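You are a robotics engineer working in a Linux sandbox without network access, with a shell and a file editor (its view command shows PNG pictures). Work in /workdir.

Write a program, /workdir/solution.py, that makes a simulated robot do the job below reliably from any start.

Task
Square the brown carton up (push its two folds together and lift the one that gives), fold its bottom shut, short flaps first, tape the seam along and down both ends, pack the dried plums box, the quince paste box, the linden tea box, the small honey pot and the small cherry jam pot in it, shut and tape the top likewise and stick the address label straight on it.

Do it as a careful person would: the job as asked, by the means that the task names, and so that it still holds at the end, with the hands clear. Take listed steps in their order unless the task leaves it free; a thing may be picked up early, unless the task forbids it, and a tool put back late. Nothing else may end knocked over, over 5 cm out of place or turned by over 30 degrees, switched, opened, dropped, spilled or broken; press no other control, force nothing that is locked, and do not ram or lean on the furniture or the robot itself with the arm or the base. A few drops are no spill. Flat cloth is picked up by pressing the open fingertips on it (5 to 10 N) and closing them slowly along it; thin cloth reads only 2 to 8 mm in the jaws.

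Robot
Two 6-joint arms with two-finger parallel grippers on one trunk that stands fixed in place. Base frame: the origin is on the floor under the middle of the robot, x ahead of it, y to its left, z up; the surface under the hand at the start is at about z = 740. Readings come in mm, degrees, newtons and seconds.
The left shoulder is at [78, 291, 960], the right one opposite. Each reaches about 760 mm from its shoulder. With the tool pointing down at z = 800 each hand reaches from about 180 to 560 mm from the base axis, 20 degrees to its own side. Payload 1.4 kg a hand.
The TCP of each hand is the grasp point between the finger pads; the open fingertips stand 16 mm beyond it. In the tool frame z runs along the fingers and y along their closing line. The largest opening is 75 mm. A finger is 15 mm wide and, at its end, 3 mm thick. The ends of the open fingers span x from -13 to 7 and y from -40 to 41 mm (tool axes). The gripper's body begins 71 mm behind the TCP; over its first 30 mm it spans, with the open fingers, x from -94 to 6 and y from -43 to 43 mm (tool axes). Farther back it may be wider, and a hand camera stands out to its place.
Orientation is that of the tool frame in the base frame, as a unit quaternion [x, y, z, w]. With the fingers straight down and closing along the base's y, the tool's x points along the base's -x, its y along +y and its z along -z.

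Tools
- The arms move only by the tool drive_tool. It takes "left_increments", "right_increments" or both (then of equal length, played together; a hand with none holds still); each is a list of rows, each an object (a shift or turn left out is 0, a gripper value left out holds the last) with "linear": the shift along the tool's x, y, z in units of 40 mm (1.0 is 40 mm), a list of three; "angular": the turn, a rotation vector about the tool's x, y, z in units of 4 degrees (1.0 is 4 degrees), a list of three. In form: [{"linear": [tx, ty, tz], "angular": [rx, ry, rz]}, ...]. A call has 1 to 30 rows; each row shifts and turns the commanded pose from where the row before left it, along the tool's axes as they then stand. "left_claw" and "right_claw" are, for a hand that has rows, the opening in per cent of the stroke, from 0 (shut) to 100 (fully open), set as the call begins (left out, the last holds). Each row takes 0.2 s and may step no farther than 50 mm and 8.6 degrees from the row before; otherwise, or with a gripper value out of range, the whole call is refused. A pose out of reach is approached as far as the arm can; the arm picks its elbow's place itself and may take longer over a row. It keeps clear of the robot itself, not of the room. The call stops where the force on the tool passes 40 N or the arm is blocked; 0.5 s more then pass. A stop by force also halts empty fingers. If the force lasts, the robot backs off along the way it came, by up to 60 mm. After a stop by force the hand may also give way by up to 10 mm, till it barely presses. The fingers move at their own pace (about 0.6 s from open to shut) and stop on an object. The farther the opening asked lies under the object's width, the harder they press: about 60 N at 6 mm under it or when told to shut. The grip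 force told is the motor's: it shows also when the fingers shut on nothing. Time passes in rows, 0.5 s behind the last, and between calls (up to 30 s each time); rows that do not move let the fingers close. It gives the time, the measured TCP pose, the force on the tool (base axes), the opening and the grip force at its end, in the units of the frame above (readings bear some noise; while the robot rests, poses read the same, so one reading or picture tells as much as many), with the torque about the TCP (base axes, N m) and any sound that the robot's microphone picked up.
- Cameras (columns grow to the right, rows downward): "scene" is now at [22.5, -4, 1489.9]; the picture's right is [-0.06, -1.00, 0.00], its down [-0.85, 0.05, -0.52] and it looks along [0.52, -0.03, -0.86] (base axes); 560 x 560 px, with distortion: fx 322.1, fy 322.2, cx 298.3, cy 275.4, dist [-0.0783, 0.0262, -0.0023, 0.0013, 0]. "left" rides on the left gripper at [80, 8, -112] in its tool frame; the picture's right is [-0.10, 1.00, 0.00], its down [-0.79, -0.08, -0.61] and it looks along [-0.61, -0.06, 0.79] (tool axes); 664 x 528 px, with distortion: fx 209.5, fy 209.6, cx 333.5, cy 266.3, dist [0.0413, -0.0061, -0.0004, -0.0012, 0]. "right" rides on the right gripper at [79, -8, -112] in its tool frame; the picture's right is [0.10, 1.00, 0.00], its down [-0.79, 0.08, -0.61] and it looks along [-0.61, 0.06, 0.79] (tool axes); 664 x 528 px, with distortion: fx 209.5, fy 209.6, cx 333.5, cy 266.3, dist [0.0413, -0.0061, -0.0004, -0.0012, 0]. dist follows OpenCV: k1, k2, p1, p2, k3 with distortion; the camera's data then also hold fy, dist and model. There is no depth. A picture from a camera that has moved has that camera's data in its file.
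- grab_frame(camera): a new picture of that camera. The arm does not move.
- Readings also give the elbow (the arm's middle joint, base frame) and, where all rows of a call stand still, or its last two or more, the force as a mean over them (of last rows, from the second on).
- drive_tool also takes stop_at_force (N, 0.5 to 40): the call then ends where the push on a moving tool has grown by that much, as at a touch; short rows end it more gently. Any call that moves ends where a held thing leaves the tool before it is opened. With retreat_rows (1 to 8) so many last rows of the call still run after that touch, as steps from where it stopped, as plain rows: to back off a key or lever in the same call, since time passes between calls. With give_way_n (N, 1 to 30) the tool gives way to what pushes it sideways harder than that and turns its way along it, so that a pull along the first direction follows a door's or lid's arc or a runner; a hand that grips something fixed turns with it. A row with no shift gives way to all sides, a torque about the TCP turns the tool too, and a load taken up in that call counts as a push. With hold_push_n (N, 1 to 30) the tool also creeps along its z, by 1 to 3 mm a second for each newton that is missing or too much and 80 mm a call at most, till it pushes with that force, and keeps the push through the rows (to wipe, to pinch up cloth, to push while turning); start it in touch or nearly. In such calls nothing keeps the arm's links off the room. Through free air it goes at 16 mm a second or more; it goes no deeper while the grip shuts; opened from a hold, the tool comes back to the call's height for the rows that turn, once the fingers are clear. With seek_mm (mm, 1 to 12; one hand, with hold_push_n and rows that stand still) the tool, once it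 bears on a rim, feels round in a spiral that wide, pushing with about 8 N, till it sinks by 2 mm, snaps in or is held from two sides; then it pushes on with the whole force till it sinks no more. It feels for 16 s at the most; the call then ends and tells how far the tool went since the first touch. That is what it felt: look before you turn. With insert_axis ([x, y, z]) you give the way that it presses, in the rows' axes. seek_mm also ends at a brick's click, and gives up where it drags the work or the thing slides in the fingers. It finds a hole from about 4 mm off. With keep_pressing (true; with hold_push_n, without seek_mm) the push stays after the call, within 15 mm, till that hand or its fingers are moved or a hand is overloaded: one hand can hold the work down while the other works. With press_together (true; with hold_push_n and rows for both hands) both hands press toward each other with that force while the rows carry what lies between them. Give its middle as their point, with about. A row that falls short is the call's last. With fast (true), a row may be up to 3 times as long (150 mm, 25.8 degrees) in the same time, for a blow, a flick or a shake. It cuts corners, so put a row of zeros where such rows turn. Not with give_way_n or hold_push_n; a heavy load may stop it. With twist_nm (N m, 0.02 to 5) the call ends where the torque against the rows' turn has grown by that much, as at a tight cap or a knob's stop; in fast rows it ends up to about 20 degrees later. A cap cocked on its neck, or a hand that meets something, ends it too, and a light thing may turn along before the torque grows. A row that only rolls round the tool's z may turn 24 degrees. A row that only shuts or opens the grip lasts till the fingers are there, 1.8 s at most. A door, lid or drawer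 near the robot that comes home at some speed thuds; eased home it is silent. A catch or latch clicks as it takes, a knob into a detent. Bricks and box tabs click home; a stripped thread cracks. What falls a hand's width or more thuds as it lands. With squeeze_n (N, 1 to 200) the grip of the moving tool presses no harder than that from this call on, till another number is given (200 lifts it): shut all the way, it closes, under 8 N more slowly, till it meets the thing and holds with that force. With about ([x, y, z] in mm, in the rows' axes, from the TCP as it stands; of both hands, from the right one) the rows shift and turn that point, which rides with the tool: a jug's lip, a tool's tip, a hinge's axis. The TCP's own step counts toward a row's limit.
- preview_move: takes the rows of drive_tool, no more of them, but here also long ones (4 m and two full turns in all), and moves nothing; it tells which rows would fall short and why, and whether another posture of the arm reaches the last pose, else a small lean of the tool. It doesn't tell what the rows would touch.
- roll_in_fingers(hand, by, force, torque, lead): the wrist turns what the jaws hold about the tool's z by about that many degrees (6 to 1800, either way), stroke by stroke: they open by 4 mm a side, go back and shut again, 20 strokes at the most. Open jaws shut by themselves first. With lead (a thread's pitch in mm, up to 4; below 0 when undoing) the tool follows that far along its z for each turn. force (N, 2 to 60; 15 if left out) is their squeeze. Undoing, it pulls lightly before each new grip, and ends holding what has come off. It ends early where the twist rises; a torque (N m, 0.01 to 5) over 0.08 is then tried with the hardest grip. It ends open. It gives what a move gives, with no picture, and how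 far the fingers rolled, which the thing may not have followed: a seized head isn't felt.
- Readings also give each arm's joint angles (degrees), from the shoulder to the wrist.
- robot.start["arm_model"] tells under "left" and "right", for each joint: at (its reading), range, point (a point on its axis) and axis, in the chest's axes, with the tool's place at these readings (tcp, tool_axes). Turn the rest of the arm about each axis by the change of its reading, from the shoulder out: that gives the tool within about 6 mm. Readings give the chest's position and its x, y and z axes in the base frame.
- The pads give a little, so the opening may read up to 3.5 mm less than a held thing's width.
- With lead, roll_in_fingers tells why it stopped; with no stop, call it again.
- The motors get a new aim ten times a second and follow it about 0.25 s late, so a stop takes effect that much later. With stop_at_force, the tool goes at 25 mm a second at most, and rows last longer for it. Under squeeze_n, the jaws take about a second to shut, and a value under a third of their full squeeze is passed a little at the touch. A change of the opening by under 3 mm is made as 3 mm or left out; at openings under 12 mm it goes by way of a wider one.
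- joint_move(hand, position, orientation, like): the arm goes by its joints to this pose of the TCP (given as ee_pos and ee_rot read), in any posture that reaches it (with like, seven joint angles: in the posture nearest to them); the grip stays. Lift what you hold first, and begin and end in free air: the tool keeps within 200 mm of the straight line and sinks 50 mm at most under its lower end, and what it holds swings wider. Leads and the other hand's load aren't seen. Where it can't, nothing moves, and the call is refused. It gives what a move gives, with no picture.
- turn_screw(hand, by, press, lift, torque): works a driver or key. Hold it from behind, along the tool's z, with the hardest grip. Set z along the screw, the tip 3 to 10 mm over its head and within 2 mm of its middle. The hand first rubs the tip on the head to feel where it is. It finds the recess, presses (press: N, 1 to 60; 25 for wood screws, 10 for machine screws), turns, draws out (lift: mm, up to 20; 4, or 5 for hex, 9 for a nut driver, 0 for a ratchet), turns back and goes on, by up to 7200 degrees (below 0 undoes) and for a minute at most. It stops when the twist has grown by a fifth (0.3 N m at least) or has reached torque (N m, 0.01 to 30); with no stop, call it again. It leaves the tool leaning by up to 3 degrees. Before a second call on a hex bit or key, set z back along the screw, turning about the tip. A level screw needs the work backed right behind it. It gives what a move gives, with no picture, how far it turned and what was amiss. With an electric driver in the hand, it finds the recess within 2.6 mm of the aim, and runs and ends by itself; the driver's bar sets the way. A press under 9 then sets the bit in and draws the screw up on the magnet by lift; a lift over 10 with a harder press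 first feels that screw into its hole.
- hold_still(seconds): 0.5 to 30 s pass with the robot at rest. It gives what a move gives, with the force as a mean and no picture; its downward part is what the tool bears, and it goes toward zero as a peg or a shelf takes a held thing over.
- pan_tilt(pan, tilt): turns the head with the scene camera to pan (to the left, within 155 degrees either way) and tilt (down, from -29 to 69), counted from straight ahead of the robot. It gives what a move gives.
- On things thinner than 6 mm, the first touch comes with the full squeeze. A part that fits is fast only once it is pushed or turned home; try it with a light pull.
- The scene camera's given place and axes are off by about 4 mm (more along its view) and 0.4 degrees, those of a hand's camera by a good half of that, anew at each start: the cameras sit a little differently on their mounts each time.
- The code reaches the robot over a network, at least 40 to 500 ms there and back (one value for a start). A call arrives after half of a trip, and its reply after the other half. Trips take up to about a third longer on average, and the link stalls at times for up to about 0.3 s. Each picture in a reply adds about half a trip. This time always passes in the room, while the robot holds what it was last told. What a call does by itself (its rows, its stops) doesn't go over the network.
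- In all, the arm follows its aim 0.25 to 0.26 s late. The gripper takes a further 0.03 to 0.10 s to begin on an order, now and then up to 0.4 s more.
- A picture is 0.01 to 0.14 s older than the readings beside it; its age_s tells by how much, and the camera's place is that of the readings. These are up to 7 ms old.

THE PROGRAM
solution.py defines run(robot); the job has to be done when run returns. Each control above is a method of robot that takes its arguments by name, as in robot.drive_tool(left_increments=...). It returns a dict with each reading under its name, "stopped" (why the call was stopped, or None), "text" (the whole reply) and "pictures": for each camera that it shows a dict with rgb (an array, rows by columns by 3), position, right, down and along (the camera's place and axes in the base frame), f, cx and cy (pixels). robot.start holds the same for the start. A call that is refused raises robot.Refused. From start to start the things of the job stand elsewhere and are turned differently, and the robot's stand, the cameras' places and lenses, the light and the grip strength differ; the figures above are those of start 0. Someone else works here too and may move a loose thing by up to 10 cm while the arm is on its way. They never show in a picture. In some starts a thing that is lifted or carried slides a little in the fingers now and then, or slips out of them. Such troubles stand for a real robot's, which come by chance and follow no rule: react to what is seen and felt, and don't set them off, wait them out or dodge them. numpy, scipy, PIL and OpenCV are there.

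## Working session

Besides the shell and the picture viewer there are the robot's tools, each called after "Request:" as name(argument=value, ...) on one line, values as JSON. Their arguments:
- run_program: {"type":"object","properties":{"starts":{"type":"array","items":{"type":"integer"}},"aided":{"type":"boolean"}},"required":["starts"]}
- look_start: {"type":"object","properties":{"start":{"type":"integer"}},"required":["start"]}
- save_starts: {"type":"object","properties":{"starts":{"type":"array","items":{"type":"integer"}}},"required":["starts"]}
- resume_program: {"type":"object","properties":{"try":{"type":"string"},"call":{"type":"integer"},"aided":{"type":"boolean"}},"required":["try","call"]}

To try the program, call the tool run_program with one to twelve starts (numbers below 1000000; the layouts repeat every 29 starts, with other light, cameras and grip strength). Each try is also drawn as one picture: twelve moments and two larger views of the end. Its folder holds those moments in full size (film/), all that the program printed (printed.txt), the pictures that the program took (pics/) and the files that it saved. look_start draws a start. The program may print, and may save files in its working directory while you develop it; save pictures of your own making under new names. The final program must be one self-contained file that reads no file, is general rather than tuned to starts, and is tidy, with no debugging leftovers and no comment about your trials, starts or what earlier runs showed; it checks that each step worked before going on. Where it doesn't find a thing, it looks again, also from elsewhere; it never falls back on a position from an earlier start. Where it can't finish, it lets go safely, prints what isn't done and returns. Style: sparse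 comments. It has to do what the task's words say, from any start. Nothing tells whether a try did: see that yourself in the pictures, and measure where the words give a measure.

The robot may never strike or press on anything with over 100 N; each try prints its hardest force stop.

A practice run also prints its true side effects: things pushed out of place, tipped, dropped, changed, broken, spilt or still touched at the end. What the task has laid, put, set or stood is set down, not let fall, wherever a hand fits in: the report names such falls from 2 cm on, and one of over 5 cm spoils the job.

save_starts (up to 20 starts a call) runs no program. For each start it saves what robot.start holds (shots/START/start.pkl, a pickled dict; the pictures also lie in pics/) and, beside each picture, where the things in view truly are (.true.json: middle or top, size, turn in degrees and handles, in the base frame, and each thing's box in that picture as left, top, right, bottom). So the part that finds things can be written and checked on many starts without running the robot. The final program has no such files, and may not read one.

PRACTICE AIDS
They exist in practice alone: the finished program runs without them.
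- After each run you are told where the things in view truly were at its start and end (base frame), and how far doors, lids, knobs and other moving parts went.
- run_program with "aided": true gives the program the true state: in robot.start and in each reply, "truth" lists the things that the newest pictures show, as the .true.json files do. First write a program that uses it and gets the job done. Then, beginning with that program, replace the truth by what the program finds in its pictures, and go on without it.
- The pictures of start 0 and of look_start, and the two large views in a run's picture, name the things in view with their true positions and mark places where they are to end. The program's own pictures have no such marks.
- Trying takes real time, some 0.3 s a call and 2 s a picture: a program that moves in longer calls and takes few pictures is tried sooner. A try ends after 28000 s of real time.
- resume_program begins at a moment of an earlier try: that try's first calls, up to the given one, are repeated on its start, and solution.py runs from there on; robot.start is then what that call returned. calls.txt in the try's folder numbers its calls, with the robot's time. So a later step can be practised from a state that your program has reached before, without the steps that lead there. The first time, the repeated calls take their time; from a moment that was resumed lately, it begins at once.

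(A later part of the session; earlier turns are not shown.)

```bash
cd /workdir; cat src/a_core.py src/b_motion.py
```

```text
import itertools

import cv2
import numpy as np
from scipy import ndimage
from scipy.spatial.transform import Rotation, Slerp

TABLE = 740.0
X, Y, Z = np.eye(3)
SIDES = ('left', 'right')
SIGN = {'left': 1, 'right': -1}
JOINTS = [0, 1, 3, 4, 5, 6]
STIFFNESS = np.array([80., 80, 80, 10, 10, 10])          # N m per radian
UPPER_ARM, FOREARM, HAND_LINK, ELBOW_KINK = 264., 252.2, 74., 13.76
WRIST = np.array([-44., 0, -166.3])                      # where the last two joint axes meet, in the tool frame
DEADBAND = np.array([.22, .9, .72, .7, .8, .58])         # degrees that friction holds a joint back
MOST_BIAS = np.array([2., 2.5, 2.5, 7, 7, 6])
LINK_BALLS = 17


class Trouble(Exception):
    pass


# ---------------------------------------------------------------- geometry

def unit(v):
    return np.asarray(v, float) / np.linalg.norm(v)


def turn(axis, degrees):
    x, y, z = unit(axis)
    c, s = np.cos(np.radians(degrees)), np.sin(np.radians(degrees))
    k = 1 - c
    return np.array([[c + x * x * k, x * y * k - z * s, x * z * k + y * s],
                     [x * y * k + z * s, c + y * y * k, y * z * k - x * s],
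                     [x * z * k - y * s, y * z * k + x * s, c + z * z * k]])


def frame(place=(0, 0, 0), axes=np.eye(3)):
    pose = np.eye(4)
    pose[:3, :3], pose[:3, 3] = axes, place
    return pose


def apply(pose, points):
    return np.asarray(points, float) @ pose[:3, :3].T + pose[:3, 3]


def inverse(pose):
    return frame(-pose[:3, :3].T @ pose[:3, 3], pose[:3, :3].T)


def swing(point, axis, degrees):
    axes = turn(axis, degrees)
    return frame(point - axes @ np.asarray(point, float), axes)


def nudge(pose, step):
    """The pose shifted by step[:3] mm and turned in place by step[3:] degrees, in base axes."""
    return frame(pose[:3, 3] + step[:3], cv2.Rodrigues(np.radians(step[3:]))[0] @ pose[:3, :3])


def gap(a, b):
    """The step that nudges pose a to pose b."""
    spin = Rotation.from_matrix(b[:3, :3] @ a[:3, :3].T).as_rotvec(degrees=True)
    return np.r_[b[:3, 3] - a[:3, 3], spin]


def pointing(along, closing):
    """Tool axes with the fingers along one direction, closing along another."""
    z = unit(along)
    y = unit(closing - z * (z @ closing))
    return np.c_[np.cross(y, z), y, z]


def line(a, b, mm=10., degrees=None):
    step = gap(a, b)
    count = max(1, np.linalg.norm(step[:3]) / mm, np.linalg.norm(step[3:]) / (degrees or min(7, mm / 3)))
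    return [nudge(a, step * t) for t in np.linspace(0, 1, int(np.ceil(count)) + 1)[1:]]


def route(poses, mm=10., degrees=None):
    return [p for a, b in zip(poses, poses[1:]) for p in line(a, b, mm, degrees)]


def wrap(degrees, period=360.):
    return (degrees + period / 2) % period - period / 2


def heading(v):
    return np.degrees(np.arctan2(v[1], v[0]))


def level(degrees):
    return np.array([np.cos(np.radians(degrees)), np.sin(np.radians(degrees)), 0])


DOWN = pointing(-Z, Y)


# ---------------------------------------------------------------- arms

class Arm:
    """One arm. Poses and joint angles are true ones unless they are called read or sent."""

    def __init__(self, start, side):
        model = start['arm_model'][side]
        chest = frame(start['chest position'], Rotation.from_matrix(np.array(start['chest axes']).T).as_matrix())
        self.side = side
        self.zero = np.array(model['at'])[JOINTS]
        self.limits = np.array(model['range'])[JOINTS] + [2, -2]
        self.limits[2, 0] = 22
        self.points = apply(chest, np.array(model['point'])[JOINTS])
        self.axes = np.array([unit(chest[:3, :3] @ a) for a in np.array(model['axis'])[JOINTS]])
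        self.tool = chest @ frame(model['tcp'], Rotation.from_matrix(np.array(model['tool_axes']).T).as_matrix())
        self.offset, self.busy = np.zeros(6), False
        self.weight, self.middle, self.load = 0., np.zeros(3), np.zeros((0, 4))      # what is held, in the tool frame
        self.read(start)
        self.lens = inverse(self.read_pose) @ camera_pose(start['pictures'][side])
        self.reset()

    def read(self, reply):
        self.read_pose = frame(reply[self.side + '_ee_pos'], Rotation.from_quat(reply[self.side + '_ee_rot']).as_matrix())
        self.read_q = np.array(reply[self.side + '_joint angles'])[JOINTS]
        self.width = reply[self.side + '_gripper_width']

    def reset(self):
        self.sent, self.sent_q = self.read_pose, self.read_q
        self.aim, self.rub, self.lead, self.bias = self.q, np.zeros(6), np.zeros(6), np.zeros(6)
        self.anchored = False

    @property
    def q(self):
        return self.read_q + self.offset

    @property
    def pose(self):
        return self.forward(self.q) @ inverse(self.forward(self.read_q)) @ self.read_pose

    @property
    def goal(self):
        return self.forward(self.aim)

    def links(self, q):
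        """Tool pose, joint places and joint axes for one or many sets of joint angles."""
        angles = np.radians(np.asarray(q) - self.zero)
        pose = np.broadcast_to(np.eye(4), (*angles.shape[:-1], 4, 4)).copy()
        axes, place, points, directions = pose[..., :3, :3], pose[..., :3, 3], [], []
        for point, axis, angle in zip(self.points, self.axes, np.moveaxis(angles, -1, 0)):
            points.append(axes @ point + place)
            directions.append(axes @ axis)
            cross, angle = np.cross(np.eye(3), axis), angle[..., None, None]
            axes[:] = axes @ (np.eye(3) + np.sin(angle) * cross + (1 - np.cos(angle)) * (cross @ cross))
            place[:] = points[-1] - axes @ point
        return pose @ self.tool, np.stack(points, -2), np.stack(directions, -2)

    def forward(self, q):
        return self.links(q)[0]

    def balls(self, q):
        """The room that hand, load and arm take, for each row of joint angles."""
        poses, points, _ = self.links(np.reshape(q, (-1, 6)))
        hand = np.vstack([hand_balls(self.width), self.load])
        centres = hand[:, :3] @ poses[:, :3, :3].transpose(0, 2, 1) + poses[:, None, :3, 3]
        wrist = poses[:, :3, 3] + poses[:, :3, :3] @ WRIST
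        bones = [points[:, 1] - Z * 40, points[:, 2], points[:, 3], wrist]
        links = [np.linspace(a, b, n, axis=1) for a, b, n in zip(bones, bones[1:], (7, 7, 3))]
        centres = np.concatenate([*links, centres], 1)
        radii = np.r_[np.full(LINK_BALLS, 42.), hand[:, 3]]
        return np.concatenate([centres, np.broadcast_to(radii[:, None], (len(poses), len(radii), 1))], -1)

    def jacobian(self, q, point=(0, 0, 0)):
        pose, points, directions = self.links(q)
        point = apply(pose, point)
        return pose, np.vstack([np.cross(directions, point - points).T, directions.T])

    def joints(self, poses):
        """Joint angles for many poses, and how many degrees each pose is from the nearest limit."""
        poses = np.asarray(poses)
        axes = poses[..., :3, :3]
        wrist = poses[..., :3, 3] + axes @ WRIST - self.points[0] * [1, 1, 0]
        pan = np.arctan2(wrist[..., 1], wrist[..., 0])
        out = np.stack([np.cos(pan), np.sin(pan), 0 * pan], -1)
        side = np.cross(Z, out)
        along = axes[..., 2]
        dip = np.arctan2(-along[..., 2], (along * out).sum(-1))
        reach = np.hypot(wrist[..., 0], wrist[..., 1]) - 20 - HAND_LINK * np.cos(dip)
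        rise = wrist[..., 2] - self.points[1, 2] + HAND_LINK * np.sin(dip)
        span = np.hypot(reach, rise)
        bend = np.arccos(np.clip((span ** 2 - UPPER_ARM ** 2 - FOREARM ** 2) / (2 * UPPER_ARM * FOREARM), -1, 1))
        shoulder = np.arctan2(reach, rise) - np.arctan2(FOREARM * np.sin(bend), UPPER_ARM + FOREARM * np.cos(bend))
        below = -out * np.sin(dip)[..., None] - Z * np.cos(dip)[..., None]
        roll = np.arctan2(-(below * axes[..., 1]).sum(-1), (below * axes[..., 0]).sum(-1))
        sway = np.arcsin(np.clip((along * side).sum(-1), -1, 1))
        mirror = -SIGN[self.side]
        q = np.degrees(np.stack([pan * mirror, shoulder, bend, dip - shoulder - bend, -sway * mirror, roll * mirror], -1))
        q = wrap(q + [0, 0, ELBOW_KINK, 90 - ELBOW_KINK, 90, 0])
        read = q - self.offset
        return q, np.minimum(read - self.limits[:, 0], self.limits[:, 1] - read).min(-1)

    def solve(self, poses):
        """Joint angles for a pose or a path, or None where any of it is out of reach."""
        q, room = self.joints(poses)
        return q if room.min() >= 0 else None

    def give(self, q, force, point=(0, 0, 0)):
        """How far the command has to lead the joints to exert a force (and a torque, in N mm) at a point of the tool."""
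        return np.degrees(self.jacobian(q, point)[1][:len(force)].T @ force / 1000 / STIFFNESS)

    def correct(self, point=None, normal=None, gain=.7):
        """Adds the joints' error to the command, except for what a surface that the point bears on accounts for."""
        error = self.aim - self.q
        if normal is not None:
            lever = normal @ self.jacobian(self.q, point)[1][:3]
            error = error - lever / STIFFNESS * (lever @ error) / (lever @ (lever / STIFFNESS))
        self.bias = np.clip(self.bias + gain * error, -MOST_BIAS, MOST_BIAS)

    def rows(self, path, leads):
        """Rows for a joint path; the command runs ahead of each joint by its friction."""
        rows = []
        for q, lead in zip(path, leads):
            self.rub = np.clip(self.rub + (q - self.aim) / .15, -1, 1)
            self.aim, self.lead = q, lead
            if self.weight:
                lead = lead + self.give(q, Z * self.weight, self.middle)
            low, high = (self.limits + [-1.5, 1.5]).T
            self.sent_q = np.clip(q - self.offset + lead + self.bias + self.rub * (DEADBAND + .15 * np.abs(lead)), low, high)
            steps = []
            for pose in line(self.sent, self.forward(self.sent_q), 48, 8.4):
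                step = gap(self.sent, pose).reshape(2, 3) @ self.sent[:3, :3]
                steps.append({'linear': (step[0] / 40).tolist(), 'angular': (step[1] / 4).tolist()})
                self.sent = pose
            rows.append(steps)
        return rows


def camera_pose(picture):
    axes = np.c_[picture['right'], picture['down'], picture['along']]
    return frame(picture['position'], Rotation.from_matrix(axes).as_matrix())


# ---------------------------------------------------------------- room taken by the arms

def chain(a, b, radius, count):
    return np.c_[np.linspace(a, b, count), np.broadcast_to(radius, count)]


def hand_balls(width):
    """The hand as balls (x, y, z, radius) in the tool frame."""
    parts = [chain([-44, 0, -105], [-44, 0, -185], 32, 4), chain([-50, 0, -180], [-85, 0, -180], 33, 2),
             chain([0, 0, -125], [70, 0, -122], 10, 5), chain([83, 0, -118], [83, 0, -118], 24, 1)]
    for y in (-30, -10, 10, 30):
        parts.append(chain([-7, y, -78], [-81, y, -78], 15, 5))
    for z, back, thick in ((13, -9, 3), (4, -14, 6), (-7, -23, 9), (-20, -35, 12), (-36, -57, 17), (-54, -94, 23)):
        r = thick / 2
        for side in (-1, 1):
            y = side * (width / 2 + r)
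            parts.append(chain([6 - r, y, z], [back + r, y, z], r, 3 + (z < -30) + (z < -50)))
    return np.vstack(parts)


def box_distance(balls, pose, half):
    reach = np.abs((balls[..., :3] - pose[:3, 3]) @ pose[:3, :3]) - half
    return np.linalg.norm(np.maximum(reach, 0), axis=-1) + np.minimum(reach.max(-1), 0) - balls[..., 3]


def ball_distance(a, b):
    between = np.linalg.norm(a[..., :, None, :3] - b[..., None, :, :3], axis=-1) - a[..., :, None, 3] - b[..., None, :, 3]
    return between.min((-1, -2))


def block(pose, size):
    return pose, np.asarray(size, float) / 2


BODY = [block(frame([31, 0, 872]), [208, 830, 40]), block(frame([-37, 0, 1200]), [90, 90, 700])]
from a_core import *


# ---------------------------------------------------------------- moving

class Mover:
    """Both arms, and the blocks that free moves keep clear of."""

    def __init__(self, robot):
        self.robot, self.reply = robot, robot.start
        self.arms = {side: Arm(robot.start, side) for side in SIDES}
        self.left, self.right = self.arms['left'], self.arms['right']
        self.blocks = {'table': [block(frame([650, 0, TABLE - 50]), [800, 2000, 100])]}
        self.dice = np.random.default_rng(0)

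    def take(self, reply):
        self.reply = reply
        for arm in self.arms.values():
            arm.read(reply)
        return reply

    def other(self, arm):
        return self.right if arm is self.left else self.left

    def self_room(self, balls):
        hand = balls[:, LINK_BALLS:]
        body = np.min([box_distance(hand, *b).min(-1) for b in BODY], 0)
        return np.minimum(body - 30, ball_distance(hand, balls[:, :5]) - 15)

    def room(self, arm, q, margin=20, ignore=(), alone=False):
        """For each row of joint angles, the clearance in mm beyond the margins."""
        balls = arm.balls(q)
        room = [self.self_room(balls)]
        if not alone:
            other = self.other(arm)
            room.append(ball_distance(balls, other.balls(other.aim)) - 35)
        for name, blocks in self.blocks.items():
            if name not in ignore:
                room += [box_distance(balls, *b).min(-1) - margin for b in blocks]
        return np.min(room, 0)

    def drive(self, paths, leads=None, rest=2, **options):
        """Plays joint paths, one for each arm that moves; False if a force stopped them."""
        count = max(map(len, paths.values())) + rest
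        saved = {arm: dict(vars(arm)) for arm in paths}
        steps = {}
        for arm, path in paths.items():
            lead = (leads or {}).get(arm, [arm.lead])
            steps[arm] = arm.rows(padded(path, count), padded(lead, count))
        rows = {arm: [] for arm in paths}
        for i in range(count):
            longest = max(len(s[i]) for s in steps.values())
            for arm in paths:
                rows[arm] += steps[arm][i] + [{}] * (longest - len(steps[arm][i]))
        count = len(rows[arm])
        for i, part in enumerate(np.array_split(np.arange(count), -(-count // 30))):
            call = {arm.side + '_increments': [rows[arm][k] for k in part] for arm in paths}
            verdict = self.robot.preview_move(**call)['text']
            if 'fall short' in verdict:
                for arm in paths:
                    vars(arm).update(saved[arm])
                    if i:
                        arm.read(self.reply)
                        arm.reset()
                        self.anchor(arm)
                raise Trouble(verdict)
            reply = self.take(self.robot.drive_tool(**call, **options))
            if reply['stopped']:
                for arm in self.arms.values():
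                    arm.reset()
                return False
        return True

    def anchor(self, arm):
        """Makes the robot's commanded pose known again; for a hand in free air."""
        arm.sent = arm.forward(arm.sent_q)
        spin = Rotation.from_matrix(arm.sent[:3, :3]).as_quat()
        self.take(self.robot.joint_move(hand=arm.side, position=arm.sent[:3, 3].tolist(), orientation=spin.tolist()))
        arm.anchored = True

    def push(self, *moves, **options):
        """Each move is (arm, poses) or (arm, poses, forces that the tool is to exert along them)."""
        paths, leads = {}, {}
        for arm, poses, *forces in moves:
            paths[arm] = arm.solve(poses)
            if paths[arm] is None:
                raise Trouble('the %s hand cannot reach along its path' % arm.side)
            forces = np.asarray(forces[0] if forces else np.zeros(3), float)
            forces = np.broadcast_to(forces, (len(poses), forces.shape[-1]))
            leads[arm] = [arm.give(q, force) for q, force in zip(paths[arm], forces)]
        return self.drive(paths, leads, **options)

    def follow(self, arm, poses, forces=np.zeros(3), point=None, normals=None, step=3):
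        """Like push, but a few rows at a time, correcting as it goes."""
        forces = np.broadcast_to(forces, (len(poses), np.shape(forces)[-1]))
        for i in range(0, len(poses), step):
            last = min(i + step, len(poses)) - 1
            if not self.push((arm, poses[i:i + step], forces[i:i + step]), rest=0):
                return False
            arm.correct(point, None if normals is None else normals[last])
        return True

    def slide(self, arm, *poses, mm=12, **options):
        return self.push((arm, route([arm.goal, *poses], mm)), **options)

    def travel(self, arm, pose, margin=20, ignore=(), pace=6):
        """A free move around the known blocks."""
        goal = arm.solve(pose) if np.ndim(pose) == 2 else np.array(pose, float)
        if goal is None:
            raise Trouble('the %s hand cannot reach a pose' % arm.side)
        ends = np.minimum(self.room(arm, [arm.aim, goal], margin, ignore), 0)

        def free(a, b):
            path = joint_line(a, b, 2.5)
            near = np.linalg.norm(arm.forward(path)[:, None, :3, 3] - arm.forward([arm.aim, goal])[:, :3, 3], axis=-1)
            return (self.room(arm, path, margin, ignore) >= np.minimum(ends - 2 + near / 5, 0).min(-1)).all()

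        for stops in self.detours(arm, goal, free):
            arm.bias = np.zeros(6)
            path = np.vstack([joint_line(a, b, pace) for a, b in zip(stops, stops[1:])])
            if not self.drive({arm: path}, {arm: [np.zeros(6)]}):
                raise Trouble('the %s hand met something on its way' % arm.side)
            if not arm.anchored:
                self.anchor(arm)
            return
        raise Trouble('no free way for the %s hand' % arm.side)

    def detours(self, arm, goal, free):
        start = arm.aim
        if free(start, goal):
            yield [start, goal]
        spread = self.dice.normal(size=(500, 6)) * [14, 18, 20, 22, 15, 20] * self.dice.uniform(.3, 2, (500, 1))
        vias = start + (goal - start) * self.dice.uniform(size=(500, 1)) + spread + [0, -10, -8, 0, 0, 0]
        vias = np.clip(vias, *(arm.limits + arm.offset[:, None] + [3, -3]).T)
        vias = vias[self.room(arm, vias) > 0]
        cost = sum(np.linalg.norm((vias - end) * [1.5, 1.5, 1, .7, .5, .3], axis=1) for end in (start, goal))
        outs, ins = [], []
        for via in vias[np.argsort(cost)]:
            leaves, arrives = free(start, via), free(via, goal)
            if leaves and arrives:
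                yield [start, via, goal]
            outs += [via] * int(leaves)
            ins += [via] * int(arrives)
        for a, b in itertools.product(outs[:20], ins[:20]):
            if free(a, b):
                yield [start, a, b, goal]

    def grip(self, arm, mm, **options):
        self.take(self.robot.drive_tool(**{arm.side + '_increments': [{}], arm.side + '_claw': mm / .75}, **options))
        return arm.width

    def settle(self, arm, mm=1.5, times=4):
        """Takes out what friction and sag have left of the error, in free air."""
        for _ in range(times):
            error = arm.aim - arm.q
            if np.linalg.norm(gap(arm.pose, arm.goal) * [1, 1, 1, 1.5, 1.5, 1.5]) < mm:
                return
            off = np.abs(error) > .12
            turned = off & (arm.rub * error < 0)
            arm.bias = arm.bias + error * (off & ~turned) * .9
            arm.rub = np.where(off, np.sign(error), arm.rub)
            self.drive({arm: [arm.aim]}, rest=1)


def padded(rows, count):
    return list(rows) + [rows[-1]] * (count - len(rows))


def joint_line(a, b, degrees):
    return np.linspace(a, b, int(np.abs((b - a) * [1.3, 1.3, 1, .8, .8, .6]).max() / degrees) + 2)[1:]
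```

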